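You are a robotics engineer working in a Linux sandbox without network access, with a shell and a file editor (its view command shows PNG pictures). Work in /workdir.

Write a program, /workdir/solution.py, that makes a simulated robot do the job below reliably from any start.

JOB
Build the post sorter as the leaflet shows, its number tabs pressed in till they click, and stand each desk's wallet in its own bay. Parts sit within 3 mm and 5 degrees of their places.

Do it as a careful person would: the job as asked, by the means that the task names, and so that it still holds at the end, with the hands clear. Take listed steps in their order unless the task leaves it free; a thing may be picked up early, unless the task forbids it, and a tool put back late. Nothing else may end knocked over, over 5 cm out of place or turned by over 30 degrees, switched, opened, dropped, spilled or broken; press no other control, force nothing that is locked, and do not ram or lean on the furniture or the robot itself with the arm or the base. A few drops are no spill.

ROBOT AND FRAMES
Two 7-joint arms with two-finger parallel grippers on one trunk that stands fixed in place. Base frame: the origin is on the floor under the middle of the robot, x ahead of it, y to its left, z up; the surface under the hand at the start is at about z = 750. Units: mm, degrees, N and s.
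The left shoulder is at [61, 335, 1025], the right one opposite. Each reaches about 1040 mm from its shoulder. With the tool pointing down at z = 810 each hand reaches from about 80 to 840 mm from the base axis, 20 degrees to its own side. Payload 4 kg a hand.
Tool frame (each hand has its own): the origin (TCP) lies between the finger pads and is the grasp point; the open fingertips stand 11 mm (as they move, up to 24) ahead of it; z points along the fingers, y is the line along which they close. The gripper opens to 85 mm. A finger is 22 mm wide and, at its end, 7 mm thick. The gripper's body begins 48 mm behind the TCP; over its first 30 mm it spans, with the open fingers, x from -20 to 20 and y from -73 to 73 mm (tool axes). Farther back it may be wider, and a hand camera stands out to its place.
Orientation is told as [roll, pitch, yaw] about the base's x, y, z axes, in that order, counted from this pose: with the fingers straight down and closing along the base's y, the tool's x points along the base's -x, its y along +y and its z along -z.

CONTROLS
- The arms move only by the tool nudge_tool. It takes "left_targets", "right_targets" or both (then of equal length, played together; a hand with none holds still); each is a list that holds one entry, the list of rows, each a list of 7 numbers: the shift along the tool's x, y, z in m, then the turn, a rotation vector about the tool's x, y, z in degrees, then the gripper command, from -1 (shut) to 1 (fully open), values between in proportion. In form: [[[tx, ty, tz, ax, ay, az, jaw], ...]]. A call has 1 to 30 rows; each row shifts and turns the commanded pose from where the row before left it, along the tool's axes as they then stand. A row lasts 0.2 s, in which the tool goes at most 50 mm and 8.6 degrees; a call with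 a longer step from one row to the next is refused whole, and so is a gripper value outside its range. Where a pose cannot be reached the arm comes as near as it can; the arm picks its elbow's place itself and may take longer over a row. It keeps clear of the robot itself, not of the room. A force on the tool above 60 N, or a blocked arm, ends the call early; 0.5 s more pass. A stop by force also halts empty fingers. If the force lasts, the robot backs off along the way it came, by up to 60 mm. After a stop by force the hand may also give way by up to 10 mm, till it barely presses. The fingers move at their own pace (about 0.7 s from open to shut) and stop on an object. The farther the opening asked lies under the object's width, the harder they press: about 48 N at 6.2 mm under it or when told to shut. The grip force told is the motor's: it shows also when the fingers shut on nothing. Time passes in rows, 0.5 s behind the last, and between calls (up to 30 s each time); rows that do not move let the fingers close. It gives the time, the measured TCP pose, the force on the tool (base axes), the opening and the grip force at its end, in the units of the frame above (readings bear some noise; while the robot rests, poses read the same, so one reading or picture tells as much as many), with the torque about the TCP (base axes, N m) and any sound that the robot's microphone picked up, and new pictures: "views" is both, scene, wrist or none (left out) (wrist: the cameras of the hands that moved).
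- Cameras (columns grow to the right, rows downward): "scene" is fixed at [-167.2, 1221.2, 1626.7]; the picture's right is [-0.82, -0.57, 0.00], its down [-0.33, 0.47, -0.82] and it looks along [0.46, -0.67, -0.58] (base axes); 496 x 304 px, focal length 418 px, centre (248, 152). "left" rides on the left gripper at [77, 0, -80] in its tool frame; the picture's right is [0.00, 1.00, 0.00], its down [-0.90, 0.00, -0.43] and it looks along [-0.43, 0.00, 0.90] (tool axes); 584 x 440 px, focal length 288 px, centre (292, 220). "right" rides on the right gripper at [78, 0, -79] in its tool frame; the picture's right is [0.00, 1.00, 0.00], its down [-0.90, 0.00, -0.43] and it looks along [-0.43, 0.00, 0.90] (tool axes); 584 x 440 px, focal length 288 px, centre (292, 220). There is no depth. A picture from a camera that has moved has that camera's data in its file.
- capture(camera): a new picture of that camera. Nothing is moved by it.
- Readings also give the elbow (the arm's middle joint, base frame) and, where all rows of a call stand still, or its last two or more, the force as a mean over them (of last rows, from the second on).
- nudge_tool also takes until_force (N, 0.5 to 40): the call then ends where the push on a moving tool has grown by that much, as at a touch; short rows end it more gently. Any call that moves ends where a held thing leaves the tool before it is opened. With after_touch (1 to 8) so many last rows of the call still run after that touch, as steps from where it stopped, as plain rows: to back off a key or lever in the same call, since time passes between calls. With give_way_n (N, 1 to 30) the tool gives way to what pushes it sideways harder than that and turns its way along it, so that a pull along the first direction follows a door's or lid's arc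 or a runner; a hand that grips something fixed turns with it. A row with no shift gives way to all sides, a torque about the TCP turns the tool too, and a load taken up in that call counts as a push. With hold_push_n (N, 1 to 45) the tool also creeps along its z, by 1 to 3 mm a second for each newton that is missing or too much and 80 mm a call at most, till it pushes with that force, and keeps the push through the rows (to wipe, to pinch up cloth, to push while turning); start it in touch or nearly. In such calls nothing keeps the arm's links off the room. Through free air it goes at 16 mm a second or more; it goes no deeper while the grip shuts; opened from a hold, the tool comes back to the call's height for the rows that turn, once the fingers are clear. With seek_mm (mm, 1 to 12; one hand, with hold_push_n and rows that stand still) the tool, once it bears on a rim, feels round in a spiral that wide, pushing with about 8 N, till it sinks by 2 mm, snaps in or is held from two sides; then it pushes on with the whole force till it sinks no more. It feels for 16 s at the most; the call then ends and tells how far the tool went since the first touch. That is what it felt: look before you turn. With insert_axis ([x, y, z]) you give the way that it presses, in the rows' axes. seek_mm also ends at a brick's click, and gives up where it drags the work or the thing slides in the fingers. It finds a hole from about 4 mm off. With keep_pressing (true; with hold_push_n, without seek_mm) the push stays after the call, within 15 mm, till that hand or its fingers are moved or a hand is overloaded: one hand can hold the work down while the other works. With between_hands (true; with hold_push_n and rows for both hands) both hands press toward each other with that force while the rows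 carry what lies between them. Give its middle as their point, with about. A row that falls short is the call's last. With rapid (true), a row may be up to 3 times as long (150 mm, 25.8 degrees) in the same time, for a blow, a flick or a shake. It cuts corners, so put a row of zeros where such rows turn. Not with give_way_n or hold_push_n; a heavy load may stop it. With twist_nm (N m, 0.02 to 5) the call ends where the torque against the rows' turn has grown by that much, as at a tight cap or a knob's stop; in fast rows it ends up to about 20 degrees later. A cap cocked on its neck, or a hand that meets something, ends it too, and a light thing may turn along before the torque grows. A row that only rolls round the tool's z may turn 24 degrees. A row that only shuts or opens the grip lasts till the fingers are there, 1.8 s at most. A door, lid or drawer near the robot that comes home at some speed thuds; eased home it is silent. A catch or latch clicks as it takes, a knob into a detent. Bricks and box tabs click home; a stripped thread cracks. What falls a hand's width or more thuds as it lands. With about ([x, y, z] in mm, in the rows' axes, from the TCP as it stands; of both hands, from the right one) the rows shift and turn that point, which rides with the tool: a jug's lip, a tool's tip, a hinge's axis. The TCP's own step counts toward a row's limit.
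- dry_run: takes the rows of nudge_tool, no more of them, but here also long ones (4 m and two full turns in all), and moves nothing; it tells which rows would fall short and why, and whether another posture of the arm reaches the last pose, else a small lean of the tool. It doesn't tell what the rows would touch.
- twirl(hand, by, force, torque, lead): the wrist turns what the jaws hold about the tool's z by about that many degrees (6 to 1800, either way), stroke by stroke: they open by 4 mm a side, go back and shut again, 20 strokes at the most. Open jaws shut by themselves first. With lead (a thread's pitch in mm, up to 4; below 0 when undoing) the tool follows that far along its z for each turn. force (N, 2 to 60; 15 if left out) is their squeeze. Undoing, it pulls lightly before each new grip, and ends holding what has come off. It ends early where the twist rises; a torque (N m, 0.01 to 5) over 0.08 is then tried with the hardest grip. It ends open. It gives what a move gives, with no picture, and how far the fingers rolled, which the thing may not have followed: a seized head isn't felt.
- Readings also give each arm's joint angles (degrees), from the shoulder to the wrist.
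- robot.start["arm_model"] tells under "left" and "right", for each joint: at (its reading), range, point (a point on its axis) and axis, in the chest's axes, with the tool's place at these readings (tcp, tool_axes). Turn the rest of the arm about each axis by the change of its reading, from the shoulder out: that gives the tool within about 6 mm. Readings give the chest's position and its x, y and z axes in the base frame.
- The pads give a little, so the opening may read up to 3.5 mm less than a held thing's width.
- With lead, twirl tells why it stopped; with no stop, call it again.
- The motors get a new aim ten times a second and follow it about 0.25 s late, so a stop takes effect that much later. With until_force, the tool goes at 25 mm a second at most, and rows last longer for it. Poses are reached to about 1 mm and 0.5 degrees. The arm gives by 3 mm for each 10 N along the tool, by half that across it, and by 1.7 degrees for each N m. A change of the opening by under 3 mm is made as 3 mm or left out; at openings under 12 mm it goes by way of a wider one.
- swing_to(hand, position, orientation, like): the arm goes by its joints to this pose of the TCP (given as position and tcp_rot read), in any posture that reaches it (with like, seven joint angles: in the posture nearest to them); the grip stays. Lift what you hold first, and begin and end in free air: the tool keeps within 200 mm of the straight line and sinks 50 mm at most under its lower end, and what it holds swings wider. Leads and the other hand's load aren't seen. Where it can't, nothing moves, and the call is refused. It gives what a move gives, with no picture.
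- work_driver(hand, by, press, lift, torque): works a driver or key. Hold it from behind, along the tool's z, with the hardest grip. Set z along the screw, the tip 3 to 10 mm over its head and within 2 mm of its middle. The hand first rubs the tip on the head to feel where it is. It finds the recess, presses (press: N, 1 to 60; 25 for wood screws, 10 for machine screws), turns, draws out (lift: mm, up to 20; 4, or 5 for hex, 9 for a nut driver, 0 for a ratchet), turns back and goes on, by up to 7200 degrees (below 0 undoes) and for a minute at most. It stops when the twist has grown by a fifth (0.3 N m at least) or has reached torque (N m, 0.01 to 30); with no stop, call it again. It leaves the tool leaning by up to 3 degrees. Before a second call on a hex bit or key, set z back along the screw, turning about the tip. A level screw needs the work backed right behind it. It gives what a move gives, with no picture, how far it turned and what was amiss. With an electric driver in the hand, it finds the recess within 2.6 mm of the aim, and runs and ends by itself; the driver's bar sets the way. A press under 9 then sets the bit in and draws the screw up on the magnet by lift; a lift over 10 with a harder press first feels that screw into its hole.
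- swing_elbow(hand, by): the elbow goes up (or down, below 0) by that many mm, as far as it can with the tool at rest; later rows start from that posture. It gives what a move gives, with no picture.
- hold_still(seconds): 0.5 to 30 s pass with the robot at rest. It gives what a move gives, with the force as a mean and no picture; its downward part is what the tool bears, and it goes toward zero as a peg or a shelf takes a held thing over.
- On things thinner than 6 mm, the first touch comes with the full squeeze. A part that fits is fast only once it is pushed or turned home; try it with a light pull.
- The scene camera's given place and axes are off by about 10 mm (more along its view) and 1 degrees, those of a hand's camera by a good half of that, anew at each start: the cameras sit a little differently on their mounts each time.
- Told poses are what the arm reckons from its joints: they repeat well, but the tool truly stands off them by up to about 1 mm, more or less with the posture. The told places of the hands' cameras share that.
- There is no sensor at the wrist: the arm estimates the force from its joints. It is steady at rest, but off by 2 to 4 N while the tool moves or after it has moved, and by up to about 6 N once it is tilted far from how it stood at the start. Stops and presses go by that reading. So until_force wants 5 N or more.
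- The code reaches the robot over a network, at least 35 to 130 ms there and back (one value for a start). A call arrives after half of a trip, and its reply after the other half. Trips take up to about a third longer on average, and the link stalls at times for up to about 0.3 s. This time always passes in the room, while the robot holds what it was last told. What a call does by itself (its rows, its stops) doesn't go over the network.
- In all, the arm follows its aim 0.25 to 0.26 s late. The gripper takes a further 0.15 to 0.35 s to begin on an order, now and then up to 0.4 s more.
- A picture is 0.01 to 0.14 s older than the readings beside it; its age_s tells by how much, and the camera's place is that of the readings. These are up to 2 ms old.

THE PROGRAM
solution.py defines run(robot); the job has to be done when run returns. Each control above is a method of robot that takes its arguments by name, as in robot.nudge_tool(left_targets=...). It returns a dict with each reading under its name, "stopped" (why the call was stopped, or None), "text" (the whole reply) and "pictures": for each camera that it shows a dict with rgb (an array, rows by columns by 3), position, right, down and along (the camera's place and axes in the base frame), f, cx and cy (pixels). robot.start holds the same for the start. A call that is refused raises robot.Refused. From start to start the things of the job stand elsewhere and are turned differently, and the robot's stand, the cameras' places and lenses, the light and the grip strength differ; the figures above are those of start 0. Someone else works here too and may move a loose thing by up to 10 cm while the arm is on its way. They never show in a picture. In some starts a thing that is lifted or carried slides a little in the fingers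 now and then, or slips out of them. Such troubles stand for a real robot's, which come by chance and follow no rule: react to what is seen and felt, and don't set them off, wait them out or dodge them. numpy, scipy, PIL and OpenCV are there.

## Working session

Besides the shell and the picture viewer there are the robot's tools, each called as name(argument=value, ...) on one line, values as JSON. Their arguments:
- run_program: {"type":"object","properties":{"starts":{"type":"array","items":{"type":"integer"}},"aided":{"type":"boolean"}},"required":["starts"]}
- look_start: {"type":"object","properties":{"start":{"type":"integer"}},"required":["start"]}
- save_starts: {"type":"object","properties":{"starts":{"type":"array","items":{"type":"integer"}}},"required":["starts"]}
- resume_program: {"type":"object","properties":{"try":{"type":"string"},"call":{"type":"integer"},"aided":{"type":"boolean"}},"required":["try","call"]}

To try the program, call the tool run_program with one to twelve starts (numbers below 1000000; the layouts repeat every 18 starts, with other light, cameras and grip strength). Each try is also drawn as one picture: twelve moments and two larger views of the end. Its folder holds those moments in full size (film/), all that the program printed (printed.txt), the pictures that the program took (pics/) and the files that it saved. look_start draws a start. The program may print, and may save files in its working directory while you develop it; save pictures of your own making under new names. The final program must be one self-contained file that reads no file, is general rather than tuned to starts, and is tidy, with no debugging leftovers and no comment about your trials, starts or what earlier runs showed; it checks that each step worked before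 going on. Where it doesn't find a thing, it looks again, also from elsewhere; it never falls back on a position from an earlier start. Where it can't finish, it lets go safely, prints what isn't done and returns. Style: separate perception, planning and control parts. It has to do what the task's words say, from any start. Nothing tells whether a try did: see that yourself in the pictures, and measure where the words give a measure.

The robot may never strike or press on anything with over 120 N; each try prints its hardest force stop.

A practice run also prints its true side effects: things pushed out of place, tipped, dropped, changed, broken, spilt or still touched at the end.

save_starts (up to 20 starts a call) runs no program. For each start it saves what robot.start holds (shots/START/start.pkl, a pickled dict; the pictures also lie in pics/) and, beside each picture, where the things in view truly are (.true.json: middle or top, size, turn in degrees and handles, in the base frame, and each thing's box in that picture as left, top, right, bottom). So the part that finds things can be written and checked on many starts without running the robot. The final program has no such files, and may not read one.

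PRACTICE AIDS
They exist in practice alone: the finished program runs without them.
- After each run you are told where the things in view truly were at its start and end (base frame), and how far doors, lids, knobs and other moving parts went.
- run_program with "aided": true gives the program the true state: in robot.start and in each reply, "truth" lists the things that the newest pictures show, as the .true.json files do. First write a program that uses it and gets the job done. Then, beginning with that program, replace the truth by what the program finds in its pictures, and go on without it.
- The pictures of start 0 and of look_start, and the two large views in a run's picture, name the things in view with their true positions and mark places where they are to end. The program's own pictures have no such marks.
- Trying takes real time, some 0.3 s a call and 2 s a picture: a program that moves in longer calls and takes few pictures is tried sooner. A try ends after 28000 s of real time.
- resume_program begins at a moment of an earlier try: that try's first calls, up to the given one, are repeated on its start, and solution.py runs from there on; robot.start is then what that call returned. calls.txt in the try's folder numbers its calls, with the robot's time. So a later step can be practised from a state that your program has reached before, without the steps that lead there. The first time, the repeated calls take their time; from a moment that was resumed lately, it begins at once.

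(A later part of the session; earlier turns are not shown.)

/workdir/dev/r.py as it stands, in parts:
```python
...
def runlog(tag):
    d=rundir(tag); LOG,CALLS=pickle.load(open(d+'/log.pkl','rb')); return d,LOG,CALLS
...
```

```bash
cd /workdir && cat src/40_control.py src/45_scout.py
```

```text
# ======================================================================================
# Control
# ======================================================================================

SWING_HEIGHT = 1070.0  # from where a move by the joints stays clear of the desk's things


class Arm:
    """One arm: keeps track of the commanded pose and turns poses into rows."""

    def __init__(self, robot, side):
        self.robot, self.side = robot, side
        self.kinematics = Kinematics(robot.start, side)
        self.reading = robot.start
        self.aim = self.pose
        self.moves = 1  # how many readings the aim has been checked against
        self.jaw = 1.0
        self.mount = np.eye(4)  # from the camera's told pose to its true one
        self.grey = np.ones(3)  # the base's colour in the camera
        self.sounds = ""  # all that was heard in this arm's moves

    def _read(self, name):
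        return np.array(self.reading[f"{self.side}_{name}"], float)

    @property
    def pose(self):
        pose = shift(*self._read("position"))
        pose[:3, :3] = Rotation.from_euler("xyz", self._read("tcp_rot"), degrees=True).as_matrix()
        return pose @ DOWN

    @property
    def joints(self):
        return self._read("joint angles")

    @property
    def posture(self):
        return Posture(self.kinematics, self.joints, self.aim)

    @property
    def width(self):
        return float(self._read("width"))

    @property
    def is_gripping(self):
        return self.width > 1.5 and self._read("finger_force") > 8

    def _call(self, control, **arguments):
        try:
            self.reading = getattr(self.robot, control)(**arguments)
        except self.robot.Refused as refusal:
            raise Trouble(f"{control} was refused: {refusal}") from None
        self.sounds += str(self.reading.get("heard", ""))
        return self.reading["stopped"]

    def _rows(self, path):
        rows, last = [], self.aim
        for pose in path:
            step = step_of(inverse(last) @ pose)
            rows.append([*map(float, step[:3] / 1000), *map(float, step[3:]), self.jaw])
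            last = pose
        return rows

    def play(self, path, **options):
        """Goes through the poses; returns why the move was stopped, or None."""
        for first in range(0, len(path), 30):
            part = path[first:first + 30]
            before = self.aim
            stopped = self._call("nudge_tool", **{f"{self.side}_targets": [self._rows(part)]}, **options)
            self.aim = part[-1]
            if stopped:
                self.aim = self._aim_after_stop(before, part[-1])
                return stopped
        return None

    def _aim_after_stop(self, start, goal):
        """A stopped move leaves the aim on its line, as far along as the tool got."""
        way = goal[:3, 3] - start[:3, 3]
        along = (self.pose[:3, 3] - start[:3, 3]) @ way / max(way @ way, 1e-6)
        aim = shift(*(along * way)) @ start
        aim[:3, :3] = min((start, goal), key=lambda pose: angle_between(pose, self.pose))[:3, :3]
        if distance(aim, self.pose) > 3:
            aim[:3, 3] = self.pose[:3, 3]
        return aim if angle_between(aim, self.pose) < 1.5 else self.pose

    def follow(self, legs):
        """Moves through free air along the paths, with a halt after each."""
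        for path in filter(None, legs):
            stopped = self.play(path)
            if stopped or distance(self.pose, self.aim) > 6 or angle_between(self.pose, self.aim) > 3:
                self.aim = self.pose
                raise Trouble(f"the {self.side} arm did not get there: {stopped or 'out of reach'}")
            self.moves += 1
            error = step_of(inverse(self.aim) @ self.pose)
            self.aim = self.aim @ nudge(np.r_[0.5 * error[:3], error[3:] / min(self.moves, 25)])

    def move(self, goal, mm=40.0):
        """A straight move through free air."""
        self.follow([self.kinematics.path(self.aim, goal, mm=mm)])

    def rise(self, by):
        self.move(shift(z=by) @ self.aim, mm=25)

    def feel(self, goal, force, mm=4.0):
        """A slow straight move that ends at a touch; tells whether there was one."""
        return self.play(self.kinematics.path(self.aim, goal, mm=mm), until_force=force) is not None

    def swing(self, joints):
        """Goes by the joints into a posture."""
        pose = self.kinematics.forward(joints)[0]
        turns = Rotation.from_matrix((pose @ DOWN)[:3, :3]).as_euler("xyz", degrees=True)
        self._call("swing_to", hand=self.side, position=pose[:3, 3].tolist(), orientation=turns.tolist(),
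                   like=joints.tolist())
        self.aim, self.moves = self.pose, 1

    def set_fingers(self, width):
        jaw = float(np.clip(2 * width / 85 - 1, -1, 1))
        if jaw != self.jaw:
            self.jaw = jaw
            self.play([self.aim])

    def look(self):
        """A picture from the hand's camera, with the arm at rest."""
        self.play([self.aim])
        picture = self.robot.capture(camera=self.side)["pictures"][self.side]
        return View(picture, self.pose, self.width, self.mount, self.grey)


class Hand(Arm):
    """An arm that finds its way among the things and carries them, while its partner is parked."""

    def __init__(self, robot, side, world):
        super().__init__(robot, side)
        self.world = world
        self.partner = None
        self.load = None  # the thing in the fingers
        self.hold = None  # the tool in its frame
        self.origin = None  # its pose before it was taken

    @property
    def solid(self):
        held = moved(self.load.shape.boxes, inverse(self.hold)) if self.load else []
        return hand(self.width) + held

    @property
    def obstacles(self):
        return Obstacles(self.world.boxes(self.load))

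    @property
    def is_parked(self):
        return np.abs(self.joints - PARKED).max() < 10

    def play(self, path, **options):
        stopped = super().play(path, **options)
        if self.load:
            self.load.pose = self.pose @ inverse(self.hold)
            if not self.is_gripping:
                lost, self.load, self.aim = self.load, None, self.pose
                raise Trouble(f"the {lost.name} slipped out of the fingers")
        return stopped

    def go(self, goal):
        """Goes up, over the things and down to goal."""
        route = plan_route(self.posture, goal, self.solid, self.obstacles)
        if route.room < -5:
            raise Trouble(f"the {self.side} arm finds no way to {np.round(goal[:3, 3])}")
        self.partner.park()
        self.follow(route.legs)

    def park(self):
        """Rises well above the things and swings aside; this also undoes the elbow's drift."""
        if self.is_parked:
            return
        if self.aim[2, 3] < SWING_HEIGHT - 30:
            outward = (self.aim[:3, 3] - self.kinematics.shoulder) * (1, 1, 0)
            inner = shift(*(440 / np.linalg.norm(outward) - 1) * outward) @ self.aim
            goals = [self.aim, *(place(*pose[:3, 3], yaw_of(pose @ DOWN)) @ DOWN for pose in (self.aim, inner))]
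            routes = [plan_route(self.posture, at_height(goal, SWING_HEIGHT), self.solid, self.obstacles, 930)
                      for goal in goals]
            self.follow(max(routes, key=lambda route: min(route.room, 12)).legs or [self.lift_path()])
        self.swing(PARKED)

    def lift_path(self):
        return self.kinematics.path(self.aim, at_height(self.aim, SWING_HEIGHT))

    def choose(self, thing, grips, goals, will_do=lambda goal: True):
        """The best carry or None; the arm parks first where that makes it easier."""
        wish = thing, grips, goals, Obstacles(self.world.boxes(thing)), will_do
        carry = best_carry(self.posture, *wish)
        if not self.is_parked and (carry is None or carry.cost > carry.grip.cost + 5):
            other = best_carry(self.kinematics.parked(), *wish)
            if other and (carry is None or other.cost < carry.cost - 4):
                self.park()
                return other
        return carry

    def look_from(self, eyes, target, subject=(), yaw=180):
        """A view of a point that belongs to the things named as subject."""
        blockers = self.world.boxes(self.load, *subject)
        route = plan_view(self.posture, self.solid, target, eyes, yaw, blockers, self.obstacles)
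        if route is None and not self.is_parked:
            self.park()
            return self.look_from(eyes, target, subject, yaw)
        if route is None:
            raise Trouble(f"there is no way to look at {np.round(target)}")
        self.partner.park()
        self.follow(route.legs)
        return self.look()

    def look_at(self, target, heights, subject=(), yaw=180):
        return self.look_from(eyes_above(self.kinematics.shoulder, target, heights), target, subject, yaw)

    def approach(self, thing, grip):
        """Goes to just above a thing, and looks at it."""
        self.set_fingers(grip.opening)
        self.go(shift(z=50) @ thing.pose @ grip.tool)
        return self.look()

    def take(self, thing, grip):
        """From just above the thing: goes down round it and shuts the fingers."""
        goal, above = thing.pose @ grip.tool, self.aim[2, 3]
        if distance(at_height(goal, above), self.aim) > 1.5 or angle_between(goal, self.aim) > 2:
            self.move(at_height(goal, above))
        if self.feel(goal, 9):
            self.move(at_height(self.aim, above))
            raise Trouble(f"the fingers met something on their way to the {thing.name}")
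        self.set_fingers(grip.width - grip.squeeze)
        if not (self.is_gripping and -4 < self.width - grip.width < 2):
            self.set_fingers(grip.opening)
            self.move(at_height(self.aim, above))
            raise Trouble(f"the fingers did not shut on the {thing.name}")
        off = step_of(inverse(goal) @ self.pose) * (1, 0, 1, 0, 1, 0)  # the fingers centre what they shut on
        self.load, self.hold, self.origin = thing, grip.tool @ nudge(off), thing.pose

    def lower(self, goal, force, beyond=6.0):
        """Feels straight down with the load toward goal; returns how far above it the load stays."""
        tool = goal @ self.hold
        if distance(at_height(tool, self.aim[2, 3]), self.aim) > 0.3 or angle_between(tool, self.aim) > 0.2:
            self.move(at_height(tool, self.aim[2, 3]))
        self.feel(shift(z=-beyond) @ tool, force)
        return self.pose[2, 3] - tool[2, 3]

    def drag(self, thing, tool, way):
        """From just above: bears on a thing with the shut fingertips and slides it over the desk."""
        self.move(at_height(tool, self.aim[2, 3]))
        if not self.feel(shift(z=-5) @ tool, 8) or abs(self.pose[2, 3] - tool[2, 3]) > 3:
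            self.rise(50)
            raise Trouble(f"the fingertips did not come down on the {thing.name}")
        start = self.pose
        self.feel(way @ self.aim, 25, mm=5)
        thing.pose = shift(*(self.pose - start)[:2, 3]) @ thing.pose
        self.rise(50)

    def press(self, tool, force):
        """Presses with the shut fingertips on what is right below them, at tool; returns how far above it stays."""
        self.set_fingers(0)
        self.move(shift(z=7) @ tool)
        self.feel(shift(z=-8 - 0.3 * force) @ tool, force, mm=2)
        above = self.pose[2, 3] - tool[2, 3]
        self.move(shift(z=7) @ tool)
        return above

    def release(self, opening):
        """Lets go of the load and rises clear of it."""
        self.load = None
        self.set_fingers(opening)
        self.rise(50)
# ======================================================================================
# Looking: where to take the cameras, and what the pictures say about the things
# ======================================================================================

SWEEP = [(415, 640), (585, 640), (575, 320), (635, 10), (425, -110), (415, 230)]
SECOND_SWEEP = [(350, 800), (640, 760), (680, 480), (700, 160), (620, -160), (300, -100), (300, 440)]
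TAB_SWEEP = list(itertools.product((300, 480, 660), (-190, 10, 210, 410)))


def position(thing):
    return thing.pose[:3, 3]


def filled(rack, shape, seats):
    return Shape.joined([(rack, np.eye(4)), *((shape, seat) for seat in seats)])


class Scout:
    """Takes the hands' cameras over the desk and keeps the world up to date."""

    def __init__(self, world, left, right):
        self.world, self.left, self.right = world, left, right
        self.views = []

    def survey(self):
        """Finds all the things of the job."""
        world = self.world
        self.sweep(SWEEP, 500, 180)
        pose, _ = self.find("base", BASE, TABLE, 180, free=(0, 1, 2, 5))
        world.add("base", BASE, pose)
        self.calibrate(self.left, self.views)
        self.find_plates()
        self.find_wallets()
        world.add("stand", STAND, self.find("stand", STAND, TABLE, 90)[0])
        world.add("desk", DESK, self.find("desk's corner", DESK, TABLE, 20,
                                          lambda pose: pose[1, 3] < position(world["stand"])[1])[0])
        world.add("rail", RAIL, self.find("rail", RAIL, TABLE + 26, 90, self.is_on_desk)[0])
        self.calibrate(self.right, [])
        for desk in DESKS:
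            if not any(self.note_tab(view, desk) for view in self.views[::-1]):
                self.search_tab(desk, position(world["stand"]))

    def is_on_desk(self, pose):
        return (apply(inverse(self.world["desk"].pose), pose[:3, 3])[:2] > 0).all()

    def sweep(self, spots, height, yaw):
        for x, y in spots:
            target = np.array([x, y, TABLE])
            eyes = [eye - (25, 0, 0) for eye in eyes_above(self.left.kinematics.shoulder, target, [height])]
            self.views.append(self.left.look_from(eyes, target, yaw=yaw))

    def calibrate(self, arm, views):
        """Learns from the bare base how the arm's camera sits and how it shows grey."""
        base = self.world["base"]
        views = [view for view in views if view.shows(apply(base.pose, BASE.points)).mean() > 0.4]
        for x, y, height, yaw in ((0, -50, 300, 100), (40, 0, 240, 180), (0, 50, 300, 260), (0, 0, 270, 320)):
            views.append(arm.look_at(position(base) + (x, y, DECK), [height, 360], [base], yaw))
        views = calibrate(views, base)
        if len(views) < 3:
            raise Trouble(f"the {arm.side} camera does not show the base clearly")
        deck = apply(base.pose, [(PITCH * (k - 2.5), y, DECK) for k in range(6) for y in (-30, 0, 30)])
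        arm.grey[:] = np.median([view.colour_at(deck) for view in views], axis=0)

    def find(self, name, shape, z, turning, allowed=lambda pose: True, free=FLAT):
        """Searches the pictures for a shape and looks closely at its likely places: its pose and the view."""
        blockers = self.world.boxes()
        middles = [box.pose[:3, 3] for box in shape.boxes]

        def possible(pose):
            return allowed(pose) and all(box.gap_to(apply(pose, middles)).min() > 0 for box in blockers)

        for spots in ([], SECOND_SWEEP):
            self.sweep(spots, 440, 215)
            for guess in discover(self.views, shape, z, turning, blockers, possible, free)[:3]:
                view = self.left.look_at(guess[:3, 3], [370, 430])
                self.views.append(view)
                pose, share = max((locate([view], shape, guess @ turn(z=flip), 45, 8, blockers, free)
                                   for flip in range(0, 2 * turning, 180)), key=lambda match: match[1])
                if share > 0.65:
                    return pose, view
        raise Trouble(f"the {name} was not found")

    def find_plates(self):
        pose, view = self.find("rack of walls", filled(PLATE_RACK, DIVIDER, PLATE_SEATS), TABLE, 180)
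        rack = self.world.add("rack of walls", PLATE_RACK, pose)
        seats = sorted(PLATE_SEATS, key=lambda seat: top_paint(view, pose @ seat)["navy"])
        for name, seat in zip(END_WALLS | DIVIDERS, seats):
            self.world.add(name, END_WALL if name in END_WALLS else DIVIDER, pose @ seat, rack)

    def find_wallets(self):
        pose, view = self.find("rack of wallets", filled(WALLET_RACK, WALLET, WALLET_SEATS), TABLE, 90)
        rack = self.world.add("rack of wallets", WALLET_RACK, pose)
        paints = [top_paint(view, pose @ seat) for seat in WALLET_SEATS]
        _, order = linear_sum_assignment([[paint[desk] for paint in paints] for desk in DESKS])
        for desk, k in zip(DESKS, order):
            self.world.add(f"{desk} wallet", WALLET, pose @ WALLET_SEATS[k], rack)

    def confirm(self, view, thing, enough=0.7):
        """Measures a thing in a view where it is expected; tells whether it is there."""
        blockers = self.world.boxes(thing)
        pose = fit([view], thing.shape, thing.pose, blockers)
        if support([view], thing.shape, pose, blockers) < enough:
            return False
        self.world.move(thing, pose)
        return True

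    def refind(self, thing):
        """Measures anew a thing that may have been moved, with all that stands in it."""
        group = [thing, *(rider for rider in self.world.riders(thing) if rider is not self.left.load)]
        shape = Shape.joined([(one.shape, inverse(thing.pose) @ one.pose) for one in group])
        for height, yaw in ((400, 180), (340, 120), (450, 240)):
            view = self.left.look_at(position(thing), [height, 370], group, yaw)
            pose, share = locate([view], shape, thing.pose, 130, 30, self.world.boxes(*group))
            if share > 0.65:
                self.world.move(thing, pose)
                return
        raise Trouble(f"the {thing.name} is no longer found")

    def measure_rail(self):
        """The rail's ends show well only from its sides."""
        rail = self.world["rail"]
        blockers, yaw = self.world.boxes(rail), 180 + wrap(yaw_of(rail.pose) - 90, 180)
        views = []
        for side in (1, -1):
            eyes = [apply(rail.pose, (0, side * out, 230)) for out in (115, 80, -140, -60)]
            views.append(self.left.look_from(eyes, position(rail), [rail], yaw))
        poses = [fit(views, RAIL, locate([view], RAIL, rail.pose, 30, 4, blockers)[0] @ shift(along), blockers)
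                 for view in views for along in (-6, 0, 6)]
        rail.pose = max(poses, key=lambda pose: support(views, RAIL, pose, blockers))
        if support(views, RAIL, rail.pose, blockers) < 0.75:
            raise Trouble("the rail is not where it was")

    def measure_hold(self, arm, view):
        """Sees how the load sits in the fingers, in which it may have slid."""
        load, view = arm.load, view.between_fingers()
        free = {TAB: (2,), RAIL: (1, 2, 5)}.get(load.shape, (0, 1, 2, 3, 5))
        guesses = [shift(z=-slid) @ load.pose for slid in (0, 4, 8, 12)]
        poses = [fit([view], load.shape, guess, (), free, guess, (8, 4, 2)) for guess in guesses]
        load.pose = max(poses, key=lambda pose: support([view], load.shape, pose) - distance(pose, load.pose) / 200)
        arm.hold = inverse(load.pose) @ view.tool

    def note_tab(self, view, desk):
        """Looks for a desk's tab anywhere in a view; tells whether it shows clearly."""
        pose, score = spot_tab(view, desk, self.world)
        if score > 0.75:
            self.world.add(f"{desk} tab", TAB, pose)
        return score > 0.75

    def confirm_tab(self, view, desk):
        """Measures a tab in a close view where it is expected; tells whether it is there."""
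        tab = self.world[f"{desk} tab"]
        sunk = is_upright(tab.pose) and position(tab)[2] < floor_under(position(tab), self.world) + 15
        pose, score = Patch(view, paint_map(view, desk), position(tab), self.world, sunk).match(tab.pose)
        if score < 0.7 or distance(pose, tab.pose) > 8:
            return False
        tab.pose = pose
        return True

    def search_tab(self, desk, last_seen):
        """Looks for a tab round where it was, then farther and farther off; notes its neighbours too."""
        spots = sorted(TAB_SWEEP, key=lambda spot: np.linalg.norm(spot - last_seen[:2]))
        low = [thing for thing in self.world.things.values() if thing.shape in (TAB, STAND, BASE)]
        for x, y in [last_seen[:2], *spots]:
            arm = self.right if y < -100 else self.left
            view = arm.look_at(np.array([x, y, TABLE + 15]), [270, 340], low)
            if self.note_tab(view, desk):
                for other in DESKS:
                    tab = self.world.things.get(f"{other} tab")
                    if tab and not tab.carrier and not self.confirm_tab(view, other):
                        self.note_tab(view, other)
                return
        raise Trouble(f"the {desk} tab was not found")
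```

```bash
cd /workdir && cat src/50_job.py dev/wrap.py dev/m1.py dev/r.py dev/c.py dev/t25.py dev/t23.py dev/fake.py
```

```text
# ======================================================================================
# The job
# ======================================================================================

ROUNDS = 6  # how often a step is tried
SEARCH = [(0, 0), (0, 0), (1.4, 0), (-1.4, 0), (0, 1.6), (0, -1.6), (2.8, 0), (-2.8, 0)]  # round a part's place


def desk_of(thing):
    return thing.name.split()[0]


class Job:
    def __init__(self, robot):
        self.world = World()
        self.left, self.right = (Hand(robot, side, self.world) for side in ("left", "right"))
        self.left.partner, self.right.partner = self.right, self.left
        self.scout = Scout(self.world, self.left, self.right)
        self.stages = [(self.fit_plate, list(END_WALLS)), (self.fit_plate, list(DIVIDERS)),
                       (self.fit_rail, ["rail"]), (self.fit_tab, [f"{desk} tab" for desk in DESKS]),
                       (self.file_wallet, [f"{desk} wallet" for desk in DESKS])]

    def work_through(self, step, names):
        """Does the step for each of the things; what fails is tried again after the others."""
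        for again in range(ROUNDS):
            for name in list(names):
                try:
                    step(self.world[name], again > 0)
                    names.remove(name)
                except Trouble as trouble:
                    print(f"{name}: {trouble}")
                    self.put_back()
        if names:
            raise Trouble(f"{ROUNDS} tries did not do for: {', '.join(names)}")

    def put_back(self):
        """Sets down what a hand still holds: where it was taken, or else right below."""
        for arm in (self.left, self.right):
            with contextlib.suppress(Trouble):
                if arm.load:
                    arm.go(shift(z=30) @ arm.origin @ arm.hold)
            with contextlib.suppress(Trouble):
                if arm.load:
                    arm.lower(at_height(arm.load.pose, arm.origin[2, 3]), 8, beyond=25)
                    arm.release(arm.width + 12)

    def pick(self, arm, thing, grip):
        view = arm.approach(thing, grip)
        if thing.shape is TAB:
            is_there = self.scout.confirm_tab(view, desk_of(thing))
        else:
            is_there = self.scout.confirm(view, thing)
        if not is_there:
            raise Trouble(f"the {thing.name} is not where it was")
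        arm.take(thing, grip)

    def mount(self, thing, carry, clear, force, proud=4.0):
        """Takes a part to the base, feels it into its place and lets go.

        clear is how high above its place the part is free of the sorter, proud how high it may stay.
        """
        if carry is None:
            raise Trouble(f"there is no way to carry the {thing.name}")
        arm, base = self.left, self.world["base"]
        seat = inverse(base.pose) @ carry.goal
        self.pick(arm, thing, carry.grip)
        arm.go(shift(z=clear + 15) @ carry.goal @ arm.hold)
        for offset in SEARCH:
            view = arm.look()
            self.scout.measure_hold(arm, view)
            if not self.scout.confirm(view, base, 0.65):
                self.scout.refind(base)
                arm.go(shift(z=clear + 15) @ base.pose @ seat @ arm.hold)
            elif (arm.lower(base.pose @ shift(*offset) @ seat, force) < proud
                  and self.scout.confirm(arm.look(), base, 0.6)):
                arm.release(carry.grip.opening)
                thing.pose, thing.carrier = base.pose @ seat, base
                return
            else:
                arm.move(at_height(arm.aim, (base.pose @ seat @ arm.hold)[2, 3] + clear + 15), mm=20)
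        raise Trouble(f"the {thing.name} does not go in")

    def check(self, thing):
        self.scout.confirm(self.left.look(), thing)

    def fit_plate(self, plate, again):
        if again:
            self.scout.refind(plate.carrier)
        goal = self.world["base"].pose @ (END_WALLS | DIVIDERS)[plate.name]
        self.mount(plate, self.left.choose(plate, plate_grips(plate), [goal]), 15, 18)
        self.check(plate)

    def fit_rail(self, rail, again):
        if again:
            self.scout.refind(rail)
        self.scout.measure_rail()
        goals = both_ways(self.world["base"].pose @ RAIL_PLACE)
        self.mount(rail, self.left.choose(rail, rail_grips(), goals), 16, 15, proud=3)
        self.check(rail)

    def file_wallet(self, wallet, again):
        if again:
            self.scout.refind(wallet.carrier)
        goals = both_ways(self.world["base"].pose @ BAYS[desk_of(wallet)])
        self.mount(wallet, self.left.choose(wallet, wallet_grips(), goals), 96, 7)
        self.check(wallet)

    def fit_tab(self, tab, again):
        if again:
            self.scout.search_tab(desk_of(tab), position(tab))
        for _ in range(5):
            socket = self.world["base"].pose @ SOCKETS[desk_of(tab)]
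            if distance(tab.pose, socket) < 4:
                return self.press_home(tab)
            if carry := is_upright(tab.pose) and self.left.choose(tab, face_grips(), both_ways(socket)):
                self.left.sounds = ""
                self.mount(tab, carry, 10, 15, proud=5.5)
            else:
                self.set_on_stand(tab)
        raise Trouble(f"the {tab.name} cannot be stood up")

    def press_home(self, tab):
        """Presses a tab in its socket till it clicks."""
        arm, base = self.left, self.world["base"]
        socket = base.pose @ SOCKETS[desk_of(tab)]
        tool = min((socket @ grip_pose((0, 0, 10.5), (0, way), 0, 0) for way in (-1, 1)),
                   key=lambda tool: angle_between(tool, arm.aim))
        if np.linalg.norm((tool - arm.aim)[:2, 3]) > 6:
            arm.go(shift(z=35) @ tool)
        for force in (24, 40, 40):
            if "snap" in arm.sounds:
                break
            above = arm.press(tool, force)
        else:
            if "snap" not in arm.sounds and above > 1.3:
                raise Trouble(f"the {tab.name} does not click")
        arm.move(shift(z=35) @ tool)
        tab.pose, tab.carrier = socket, base
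        self.scout.confirm_tab(arm.look(), desk_of(tab))

    def set_on_stand(self, tab):
        """Stands a tab on the stand; where it lies too awkwardly for that, lays it there handily."""
        upright, lying = (places_on_stand(self.world, tab, rest) for rest in ("upright", "lying"))
        obstacles, handy = Obstacles(self.world.boxes(tab)), {}

        def is_handy(pose):
            if id(pose) not in handy:
                laid, start = Thing(tab.name, TAB, pose), self.left.kinematics.parked()
                grips = [grip for grip in tab_grips(pose) if grip.cost == 0]
                carry = best_carry(start, laid, grips, upright, obstacles)
                handy[id(pose)] = carry is not None and carry.cost < 4
            return handy[id(pose)]

        for wish, arm in itertools.product(([upright], [lying, is_handy]), (self.left, self.right)):
            if carry := arm.choose(tab, tab_grips(tab.pose), *wish):
                self.pick(arm, tab, carry.grip)
                arm.go(shift(z=20) @ carry.goal @ arm.hold)
                arm.lower(carry.goal, 6)
                arm.release(carry.grip.opening)
                tab.pose = carry.goal
                return
        self.draw_out(tab)

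    def draw_out(self, tab):
        """Slides a tab out of a corner that is too tight for the open fingers."""
        for arm in (self.right, self.left):
            if drag := plan_drag(arm.kinematics.parked(), tab, self.world):
                arm.park()
                arm.set_fingers(0)
                arm.go(shift(z=50) @ drag[0])
                if not self.scout.confirm_tab(arm.look(), desk_of(tab)):
                    raise Trouble(f"the {tab.name} is not where it was")
                arm.drag(tab, *drag)
                self.scout.confirm_tab(arm.look(), desk_of(tab))
                return
        raise Trouble(f"there is no way to take the {tab.name}")


def run(robot):
    job = Job(robot)
    try:
        job.scout.survey()
        for step, names in job.stages:
            job.work_through(step, names)
    except Trouble as trouble:
        print(f"Stopped: {trouble}")
    job.left.park()
import pickle, copy, time, traceback
np.set_printoptions(suppress=True, linewidth=220, precision=2)
class Counting:
    n = 0
    def __init__(s, robot): s.robot = robot; s.start = robot.start
    def __getattr__(s, name):
        f = getattr(s.robot, name)
        if name == 'Refused' or not callable(f): return f
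        def g(*a, **k):
            t = time.time(); Counting.n += 1; r = f(*a, **k)
            CALLS.append((Counting.n, name, k, {x: y for x, y in r.items() if x not in ('pictures', 'truth')}))
            if r.get('heard'): print(f'  {Counting.n} heard', r['heard'])
            if name == 'capture': Counting.pic = r['pictures'][k['camera']]
            REAL[name] = REAL.get(name, 0) + time.time() - t
            return r
        return g
LOG = []; CALLS = []; REAL = {}; AIMS = []
_look = Hand.look
def _logged(self):
    v = _look(self)
    LOG.append(dict(pic={**Counting.pic, 'rgb': cv2.imencode('.png', Counting.pic['rgb'])[1]}, aim=self.aim, n=Counting.n, side=self.side, tool=v.tool, width=self.width, mount=self.mount, joints=self.joints, load=self.load and self.load.name, grey=self.grey,
                    things={k: (t.pose.copy(), next((n for n, s in globals().items() if s is t.shape), None)) for k, t in self.world.things.items()}))
    return v
Hand.look = _logged
_play = Arm.play
def _played(self, path, **k):
    r = _play(self, path, **k); AIMS.append((Counting.n, self.side, self.aim, self.pose, self.joints, path)); return r
Arm.play = _played
def r1(a): return np.round(np.array(a, float), 1).tolist()
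def trace(cls, name, fmt, before=lambda *a, **k: None):
    f = getattr(cls, name)
    def g(*a, **k):
        b = before(*a, **k); r = f(*a, **k); print(f'  {Counting.n} {name}', fmt(r, b, *a, **k)); return r
    setattr(cls, name, g)
def sound(arm): return arm.reading.get('heard', '')
def dstep(a, b): return r1(step_of(inverse(a) @ b))
def force(arm): return r1(arm._read('wrist_force'))
trace(Hand, 'take', lambda r, b, s, th, g: f'{th.name} {s.side} tilt {np.degrees(np.arccos(-s.pose[2,2])):.0f} w {s.width:.1f}/{g.width:.1f} cost {g.cost:.0f} off {dstep(g.tool, s.hold)} t={s.reading["time"]:.0f}')
trace(Hand, 'lower', lambda r, b, s, goal, *a, **k: f'above {r:.1f} err {dstep(goal, s.load.pose)} F {force(s)} {sound(s)}')
trace(Hand, 'press', lambda r, b, s, tool, f: f'{f} above {r:.1f} {s.sounds}')
trace(Hand, 'drag', lambda r, b, s, th, tool, way: f'{th.name} {r1(way[:2,3])} {s.side}')
trace(Scout, 'confirm', lambda r, b, s, v, th, *a: f'{th.name} {r} {dstep(b, th.pose)} sup {support([v], th.shape, th.pose, s.world.boxes(th)):.2f}', lambda s, v, th, *a: th.pose)
trace(Scout, 'confirm_tab', lambda r, b, s, v, d: f'{d} {r} {dstep(b, s.world[d + " tab"].pose)}', lambda s, v, d: s.world[d + ' tab'].pose)
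trace(Scout, 'measure_hold', lambda r, b, s, arm, v: dstep(inverse(b), inverse(arm.hold)), lambda s, arm, v: arm.hold)
trace(Scout, 'refind', lambda r, b, s, th: f'{th.name} {dstep(b, th.pose)}', lambda s, th: th.pose)
trace(Arm, 'swing', lambda r, b, s, j: f'{s.side} {r1(s.joints - j)}')
def state(job):
    return dict(things=[(t.name, next(n for n, s in globals().items() if s is t.shape), t.pose.copy(), t.carrier and t.carrier.name) for t in job.world.things.values()],
        world={k: v for k, v in job.world.__dict__.items() if k != 'things'},
        arms={a.side: {k: copy.deepcopy(v) for k, v in a.__dict__.items() if k in ('aim', 'moves', 'jaw', 'mount', 'grey')} for a in (job.left, job.right)})
def checkpoint(job, tag):
    c = next(c for c in CALLS[::-1] if c[1] != 'capture')
    pickle.dump((c[0], state(job)), open(f'ck_{tag}.pkl', 'wb')); print(f'== checkpoint {tag} call {c[0]} t={c[3].get("time")}')
def restored(robot, path, S):
    st = pickle.load(open(f'/workdir/shots/{S}/start.pkl', 'rb')); robot.start = {**st, **robot.start}
    Counting.n, d = pickle.load(open(path, 'rb')); job = Job(robot)
    for name, sh, pose, _ in d['things']: job.world.add(name, globals()[sh], pose)
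    for name, _, _, c in d['things']: job.world[name].carrier = c and job.world[c]
    job.world.__dict__.update(d['world'])
    for a in (job.left, job.right): a.__dict__.update(d['arms'][a.side])
    return job
def run(robot):
    import sys, builtins
    out = open('trace.txt', 'w', buffering=1); brief = []
    def p(*a):
        builtins.print(*a, file=out)
        if not str(a[0]).startswith(('  ', '==')): brief.append(' '.join(map(str, a)))
    globals()['print'] = p
    t0 = time.time()
    try: main(Counting(robot))
    except Exception: print(traceback.format_exc()[-900:])
    pickle.dump((LOG, CALLS), open('log.pkl', 'wb')); pickle.dump(AIMS, open('aims.pkl', 'wb')); builtins.print('\n'.join(brief)[-700:]); builtins.print('real', round(time.time() - t0), 'calls', Counting.n, {k: round(v) for k, v in REAL.items()})
def main(robot):
    job = Job(robot); job.scout.survey(); checkpoint(job, 'survey')
    for k, (step, names) in enumerate(job.stages):
        job.work_through(step, names); checkpoint(job, f's{k}')
    job.left.park()
from t import *
import os
def rundir(tag): return sorted(glob.glob(f'/workdir/runs/{tag}*'))[-1]
def runlog(tag):
    d=rundir(tag); LOG,CALLS=pickle.load(open(d+'/log.pkl','rb')); return d,LOG,CALLS
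def view_of(d,e,off=0):
    if 'pic' in e: pic={**e['pic'],'rgb':cv2.imdecode(e['pic']['rgb'],1)}
    else:
        f=sorted(glob.glob(d+'/pics/*left.png'))[1:][[x['n'] for x in runlog(os.path.basename(d))[1]].index(e['n'])]
        pic=json.load(open(f[:-3]+'json')); pic['rgb']=cv2.imread(f)[...,::-1]
    v=View(pic,e['tool'],e['width'],e['mount'],e.get('grey')); v.raw=pic['rgb']; v.things={k:(getattr(sol,s) if s else None,p) for k,(p,s) in e['things'].items()}; v.n=e['n']; v.load=e['load']
    return v
def views(tag):
    d,LOG,_=runlog(tag); return {e['n']:view_of(d,e) for e in LOG}
def overlay(v,names=None,sc=2,crop=None):
    items=[(s,p) for k,(s,p) in v.things.items() if s is not None and len(s.points) and (names is None or any(n in k for n in names))]
    im=None; raw=v.raw
    im=cv2.resize(v.raw,None,fx=sc,fy=sc,interpolation=cv2.INTER_CUBIC)[...,::-1].copy()
    allb=[b.grown(-.3) for k,(s,p) in v.things.items() if s is not None for b in moved(s.boxes,p)]
    for shape,pose in items:
        P=apply(pose,shape.points); seen=v.shows(P,allb)
        for u in v.project(P[seen]): cv2.circle(im,tuple((((u+.5)*sc-.5)*16).astype(int)),10,(255,0,255),-1,cv2.LINE_AA,4)
    for k,(s,p) in v.things.items():
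        if 'tab' in k and (names is None or any(n in k for n in names)):
            for b in moved(s.boxes,p):
                h=cv2.convexHull((((v.project(apply(b.pose,b.half*CORNERS))+.5)*sc-.5)*16).astype(np.int32)); cv2.polylines(im,[h],True,(255,255,0),1,cv2.LINE_AA,4)
    if crop: im=im[int(crop[1]*sc):int(crop[3]*sc),int(crop[0]*sc):int(crop[2]*sc)]
    cv2.putText(im,str(v.n),(4,18),0,.6,(0,255,0),2)
    return im
if __name__=='__main__':
    tag,cols,sc,names=sys.argv[1],int(sys.argv[2]),float(sys.argv[3]),sys.argv[4]
    d,LOG,_=runlog(tag); L={e['n']:e for e in LOG}; ims=[]
    for a in sys.argv[5:]:
        n,*c=a.split(':'); ims.append(overlay(view_of(d,L[int(n)]),None if names=='*' else names.split(','),sc,tuple(map(int,c[0].split(','))) if c else None))
    show(ims,cols)
from r import *
d,LOG,C=runlog(sys.argv[1])
for n,name,k,r in C:
    if int(sys.argv[2])<=n<=int(sys.argv[3]) and name!='capture':
        h='right' if 'right_targets' in k or k.get('hand')=='right' else 'left'
        rows=k.get(h+'_targets',[[[0]*7]])[0]
        print(n,h[0],len(rows),(np.sum(rows,0)[:3]*1000).round(1),k.get('until_force',''),r[h+'_position'],r[h+'_tcp_rot'],'F',r[h+'_wrist_force'],'M',r[h+'_moment'],'w',r[h+'_width'],r[h+'_finger_force'],(r['stopped'] or '')[:70],r.get('heard',''))
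from r import *
def hold(v,sh,p,free):
    ch=visible(v,sh,p,()); r=[]
    for slid in np.arange(-3,17):
        q=fit([v],sh,shift(z=-slid)@p,(),free,p,(3,2)); r.append((contrast(v,sh,q,ch),slid,q))
    return r
for tag,ns in(('018_start0',(76,96,117,144,164)),('018_start4',(76,96,117,140,198,218)),('017',(88,))):
    d,LOG,C=runlog(tag); L={e['n']:e for e in LOG}
    for n in ns:
        v=view_of(d,L[n]).between_fingers(); sh,p=v.things[v.load]
        for free in(((0,5),(0,1,5)) if sh is not TAB else((1,),(0,1))):
            r=hold(v,sh,p,free); b=max(r,key=lambda x:x[0]); print(f'{n} {v.load[:9]:9}',b[1],step_of(inverse(p)@b[2])[:2].round(1),' '.join(f'{x[0]:.1f}' for x in r))
from r import *
d,LOG,C=runlog('016'); L={e['n']:e for e in LOG}; ims=[]
def world_of(v):
    w=World()
    for k,(s,p) in v.things.items(): w.add(k,s,p)
    return w
if __name__=='__main__':
  for n,desk in((69,'blue'),(89,'blue'),(93,'blue'),(101,'blue'),(72,'red'),(72,'yellow'),(107,'purple'),(101,'purple')):
    v=view_of(d,L[n]); w=world_of(v); tab=w[desk+' tab']; pm=paint_map(v,desk)
    patch=Patch(v,pm,position(tab),hiders(w)); pose,ov=fit_outline([patch],tab.pose)
    u=v.project(position(tab)).astype(int); hsv=cv2.cvtColor(np.float32((v.rgb+1)/v.grey),cv2.COLOR_RGB2HSV)
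    print(n,desk,position(tab).round(1),'up',tab.pose[2,2].round(2),'ov',round(ov,2),round(distance(pose,tab.pose),1),len(patch.pixels),'hsv',hsv[min(u[1],439),min(u[0],583)].round(2),v.grey.round())
    m=np.zeros(pm.shape+(3,),np.uint8); m[...,1]=pm*255; px=patch.pixels.astype(int); m[px[:,1],px[:,0],2]=patch.outline(pose)*255; m[px[:,1],px[:,0],0]=90
    both=[np.pad(x,((200,200),(200,200),(0,0)))[u[1]+140:u[1]+260,u[0]+140:u[0]+260] for x in(v.raw[...,::-1],m)]
    ims.append(cv2.resize(np.vstack(both),None,fx=1.9,fy=1.9))
  show(ims,8)
from t import *
import sol
WS=pickle.load(open('/workdir/data/worlds.pkl','rb'))
class Fake:
    class Refused(Exception): pass
    def __init__(s,S):
        s.start=pickle.load(open(f'/workdir/shots/{S}/start.pkl','rb')); s.r={k:v for k,v in s.start.items() if k!='pictures'}; s.r['text']=''; s.r['heard']='snap'; s.t=0; s.swings=0; s.worst=99
        s.K={h:Kinematics(s.start,h) for h in('left','right')}; s.P={h:shift(*s.start[h+'_position'])@DOWN for h in s.K}; s.j={h:np.array(s.start[h+'_joint angles']) for h in s.K}
    def out(s,h):
        s.r.update({h+'_position':s.P[h][:3,3],h+'_tcp_rot':Rotation.from_matrix((s.P[h]@DOWN)[:3,:3]).as_euler('xyz',degrees=True),h+'_joint angles':s.j[h],'stopped':None}); return dict(s.r)
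    def nudge_tool(s,left_targets=None,right_targets=None,**k):
        h='left' if left_targets else 'right'; rows=(left_targets or right_targets)[0]; s.t+=.2*len(rows)+.6
        for r in rows:
            assert np.linalg.norm(r[:3])<=.05 and np.linalg.norm(r[3:6])<=8.6,r
            if not ('until_force' in k and s.job.hands[h].load and s.P[h][2,3]<s.floor): s.P[h]=s.P[h]@nudge(np.r_[np.array(r[:3])*1000,r[3:6]])
            s.j[h],room=s.K[h].follow(s.j[h],[s.P[h]]); lim=np.array(s.start['arm_model'][h]['range'])
            m=min((s.j[h]-lim[:,0]).min(),(lim[:,1]-s.j[h]).min()) if room>-1e9 else -99; s.where=(h,s.P[h][:3,3].round(),s.j[h].round()) if m<s.worst else s.where; s.worst=min(s.worst,m)
        w=(rows[-1][6]+1)*42.5; old=s.r[h+'_width']
        if s.closing: s.r[h+'_width'],s.r[h+'_finger_force']=s.closing,40; s.closing=None; s.t+=1
        elif w>old+1 or s.r[h+'_finger_force']<8: s.r[h+'_width'],s.r[h+'_finger_force']=w,0
        return s.out(h)
    closing=None; floor=0; where=None
    def swing_to(s,hand,position,orientation,like):
        s.t+=np.abs(s.j[hand]-like).max()/50+1; s.swings+=1; s.j[hand]=np.array(like,float); s.P[hand]=s.K[hand].forward(s.j[hand])[0]; return s.out(hand)
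    def capture(s,camera): return {'pictures':{camera:None}}
class V:
    def __init__(s,p,tool,*a): s.tool=tool
    def shows(s,p): return np.ones(len(p))
    def colour_at(s,p): return np.ones(3)
def simulate(S,jit=0,verbose=False):
    rb=Fake(S); T={k:t.pose.copy() for k,t in WS[S].things.items()}
    if S==12: T['blue tab']=T['stand']@shift(*min(STAND_HOLES,key=lambda h:distance(T['stand']@shift(*h,23),T['blue tab'])),23.5)
    if S==6: T['blue tab']=place(*T['blue tab'][:2,3],757,20)@turn(x=90)
    if jit:
        rng=np.random.default_rng(jit)
        for d in DESKS:
            if not is_upright(T[d+' tab']):
                for _ in range(200):
                    p=place(*(T[d+' tab'][:2,3]+rng.uniform(-40,40,2)),757,rng.uniform(0,360))@turn(x=90)
                    others=[b for k,t in WS[S].things.items() if k!=d+' tab' for b in moved(t.shape.boxes,T[k])]
                    if Obstacles(others).clearance(TAB.boxes,[shift(z=3)@p])>1.5 and (apply(inverse(T['desk']),p[:3,3])[:2]>22).all(): T[d+' tab']=p; break
    job=Job(rb); rb.job=job; job.hands={'left':job.left,'right':job.right}; sc=job.scout; log=[]
    sol.View=V; sol.calibrate=lambda v,b:v; sol.top_paint=lambda v,p:{**{d:distance(p,T[d+' wallet']) for d in DESKS},'navy':min(distance(p,T[f'plate {k}']) for k in(1,4))}
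    cur=[None]; f0=sc.find
    def find(name,*a,**k): cur[0]={'rack of walls':'plate rack','rack of wallets':'wallet rack',"desk's corner":'desk'}.get(name,name); return f0(name,*a,**k)
    sc.find=find; sol.discover=lambda *a:[T[cur[0]]]; sol.locate=lambda v,s,g,*a:(g,1.); sol.fit=lambda v,s,p,*a:p; sol.support=lambda *a:1.
    sol.spot_tab=lambda v,d,w:(w[d+' tab'].pose if d+' tab' in w.things else T[d+' tab'],1.); sc.confirm_tab=lambda *a:True; sc.measure_hold=lambda *a:None; sc.measure_rail0=sc.measure_rail
    def mr():
        p=job.world['rail'].pose; sc.measure_rail0(); job.world['rail'].pose=p
    sc.measure_rail=mr
    def tilt(p): return round(float(np.degrees(np.arccos(-p[2,2]))))
    for arm in job.hands.values():
        def wrap_take(arm=arm,f=arm.take,g=arm.set_fingers,lo=arm.lower):
            def take(th,c):
                ob=Obstacles(job.world.boxes(th)); gap=min(ob.clearance(hand(c.opening),shaft(p@c.tool)) for p in(th.pose,arm.last.goal))
                log.append(f"{th.name[:3]}{'R' if arm.side=='right' else ''}{'L' if th.shape is TAB and not is_upright(arm.last.goal) else ''}"+(f't{tilt(th.pose@c.tool)}' if tilt(th.pose@c.tool) else '')+(f'(g{gap:.1f})' if gap<2.5 else '')+(f'[c{c.cost:.0f}]' if c.cost>7.5 else ''))
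                def grip(w): rb.closing=c.width; g(w)
                arm.set_fingers=grip; f(th,c); arm.set_fingers=g
            def lower(goal,*a,**k): rb.floor=(goal@arm.hold)[2,3]+1; return lo(goal,*a,**k)
            def choose(*a,c=arm.choose): arm.last=c(*a); return arm.last
            def drag(th,tool,way): log.append(f'{th.name[:3]}DRAG{arm.side[0]}{np.linalg.norm(way[:3,3]):.0f}'); arm.move(tool); arm.move(way@tool); th.pose=way@th.pose; arm.rise(50)
            arm.drag=drag; arm.choose=choose; arm.take=take; arm.lower=lower
        wrap_take()
    t0=time.time(); sol.print=lambda *a:log.append('!!'+str(a[0])) if not str(a[0]).startswith('  ') else None
    try:
        sc.survey(); ts=rb.t
        for step,names in job.stages: job.work_through(step,names); log.append('|')
        job.left.park()
    except Trouble as e: log.append(f'STOP {e} {job.left.aim[:3].round(1).tolist()} {job.left.joints.round()}')
    return f"{S:2}/{jit} t={rb.t:.0f} cpu={time.time()-t0:.0f} swings={rb.swings} worst={rb.worst:.0f} {rb.where if rb.worst<3 else ''}"+' '.join(log).replace('div ','').replace('lef rig | | ','')
if __name__=='__main__':
    from multiprocessing import Pool
    jit=int(sys.argv[1])
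    def one(S):
        try: return simulate(S,jit)
        except Exception: import traceback; return traceback.format_exc()
    for s in Pool(2).imap(one,list(map(int,sys.argv[2:])) or range(18)): print(s,flush=True)
```

```bash
cd /workdir && grep -n "slipped" -B4 -A6 runs/018_start0/trace.txt | cut -c1-200 | head -50; ls runs/018_start0 runs/018_start0/film
```

```text
25-  121 confirm base True [0.0, -0.1, 0.0, 0.0, 0.0, -0.0] sup 0.91
26-  125 confirm divider 1 True [-0.2, -0.0, 0.0, 0.0, 0.0, -0.0] sup 0.79
27-  128 confirm divider 2 True [-0.2, 0.1, 0.0, 0.0, 0.0, -0.1] sup 0.93
28-  130 take divider 2 left tilt 0 w 4.0/4.0 cost 0 off [0.7, 0.0, -0.6, 0.0, -0.1, -0.0] t=209
29:divider 2: the divider 2 slipped out of the fingers
30-divider 3: there is no way to carry the divider 3
31-  137 confirm divider 4 True [-0.1, -0.1, 0.0, 0.0, 0.0, -0.1] sup 0.95
32-  139 take divider 4 left tilt 0 w 4.0/4.0 cost 0 off [-0.0, -0.0, -0.8, 0.0, 0.0, 0.0] t=222
33-  144 measure_hold [0.1, 0.1, 0.1, 0.6, -0.0, -0.1]
34-  144 confirm base True [-0.2, 0.0, 0.0, 0.0, 0.0, 0.0] sup 0.85
35-  146 lower above 0.3 err [0.1, 0.1, 0.3, 0.2, 0.2, 0.1] F [-2.9, 1.5, 13.7] 
runs/018_start0:
aims.pkl
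calls.txt
ck_s0.pkl
ck_survey.pkl
film
film.png
log.pkl
pics
printed.txt
solution.py
trace.txt

runs/018_start0/film:
00_0s.png
01_20s.png
02_39s.png
03_71s.png
04_90s.png
05_114s.png
06_131s.png
07_154s.png
08_186s.png
09_221s.png
10_259s.png
11_302s.png
```

```bash
cd /workdir/dev && python3 c.py 018_start0 126 134 | cut -c1-260; grep -n "" ../runs/018_start0/calls.txt | sed -n 128,134p | cut -c1-250; python3 - <<'P'
from r import *
d,LOG,C=runlog('018_start0')
for c in C:
    if c[0]==131: print(c[3]['text']); print(np.round(np.array(c[2]['left_targets'][0])*1000,1))
P
```

```text
126 l 9 [ -20.7 -243.    10.4]  [520.9, 596.4, 902.8] [0.2, 0.0, 161.1] F [-1.2, -0.3, -0.2] M [-0.07, -0.2, -0.18] w 19.9 0.1  
127 l 1 [0. 0. 0.]  [520.8, 596.3, 902.9] [0.1, -0.1, 161.1] F [-1.3, -0.2, -0.1] M [-0.08, -0.19, -0.17] w 19.9 0.1  
129 l 15 [-0.1  0.  49.8] 9 [521.3, 596.1, 852.6] [0.1, -0.1, 161.2] F [-0.8, -0.1, 0.9] M [-0.05, -0.08, -0.13] w 19.9 0.1  
130 l 1 [0. 0. 0.]  [521.3, 596.1, 853.8] [0.1, -0.1, 160.7] F [-1.9, -0.3, 1.8] M [0.05, -0.13, -0.08] w 4.0 43.9  
131 l 6 [   0.     0.  -136.8]  [520.7, 595.9, 982.2] [0.1, 0.0, 160.6] F [0.3, -1.1, 0.8] M [0.25, 0.11, 0.0] w 0.0 38.4 stopped in row 6 (left hand): the held thing left the tool; the comman 
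132 l 1 [0. 0. 0.]  [520.7, 595.8, 982.2] [0.1, -0.1, 160.6] F [-1.1, -2.2, -0.3] M [0.31, -0.11, -0.01] w 19.9 0.0  
133 l 2 [  0.    0.1 -67.8]  [520.6, 595.3, 1050.2] [0.1, 0.0, 160.6] F [-0.2, -1.1, -1.6] M [0.31, 0.04, -0.27] w 19.9 0.0  
134 l 6 [  0.1 131.6   0.2]  [477.5, 471.0, 1049.9] [-0.1, 0.0, 161.1] F [0.2, -0.5, 0.4] M [0.14, 0.15, -0.07] w 19.9 0.0  
128:128 204.0 s capture
129:129 207.6 s nudge_tool
130:130 209.0 s nudge_tool
131:131 210.5 s nudge_tool
132:132 211.7 s nudge_tool
133:133 212.7 s nudge_tool
134:134 214.4 s nudge_tool
time: 210.5
left_position: [520.7, 595.9, 982.2]
left_tcp_rot: [0.1, 0.0, 160.6]
left_wrist_force: [0.3, -1.1, 0.8]
left_moment: [0.25, 0.11, 0.0]
left_width: 0.0
left_finger_force: 38.4
left_joint angles: [-39.6, 34.4, -17.1, 72.2, 9.9, 74.8, 42.2]
left_elbow: [237.8, 485.1, 1372.9]
right_position: [379.8, -637.4, 1098.8]
right_tcp_rot: [0.1, 0.1, 136.1]
right_wrist_force: [0.0, -1.1, 0.1]
right_moment: [0.3, 0.04, 0.04]
right_width: 85.2
right_finger_force: 0.1
right_joint angles: [-44.7, 17.9, -1.1, 75.2, 0.4, 86.8, -0.2]
right_elbow: [148.1, -425.1, 1425.0]
left joints allow a turn about the tool's z of: [160.0, -260.0]
chest position: [0.1, 0.1, 1024.8]
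chest axes: [[1.0, 0.0, 0.0], [0.0, 1.0, 0.0], [0.0, 0.0, 1.0]]
stopped in row 6 (left hand): the held thing left the tool; the commanded pose is now the measured one
[[    0.      0.    -11.7     0.      0.      0.  -1000. ]
 [    0.      0.    -23.3     0.      0.      0.  -1000. ]
 [    0.      0.    -33.4     0.      0.      0.  -1000. ]
 [    0.      0.    -33.4     0.      0.      0.  -1000. ]
 [    0.      0.    -23.3     0.      0.      0.  -1000. ]
 [    0.      0.    -11.7     0.      0.      0.  -1000. ]]
```

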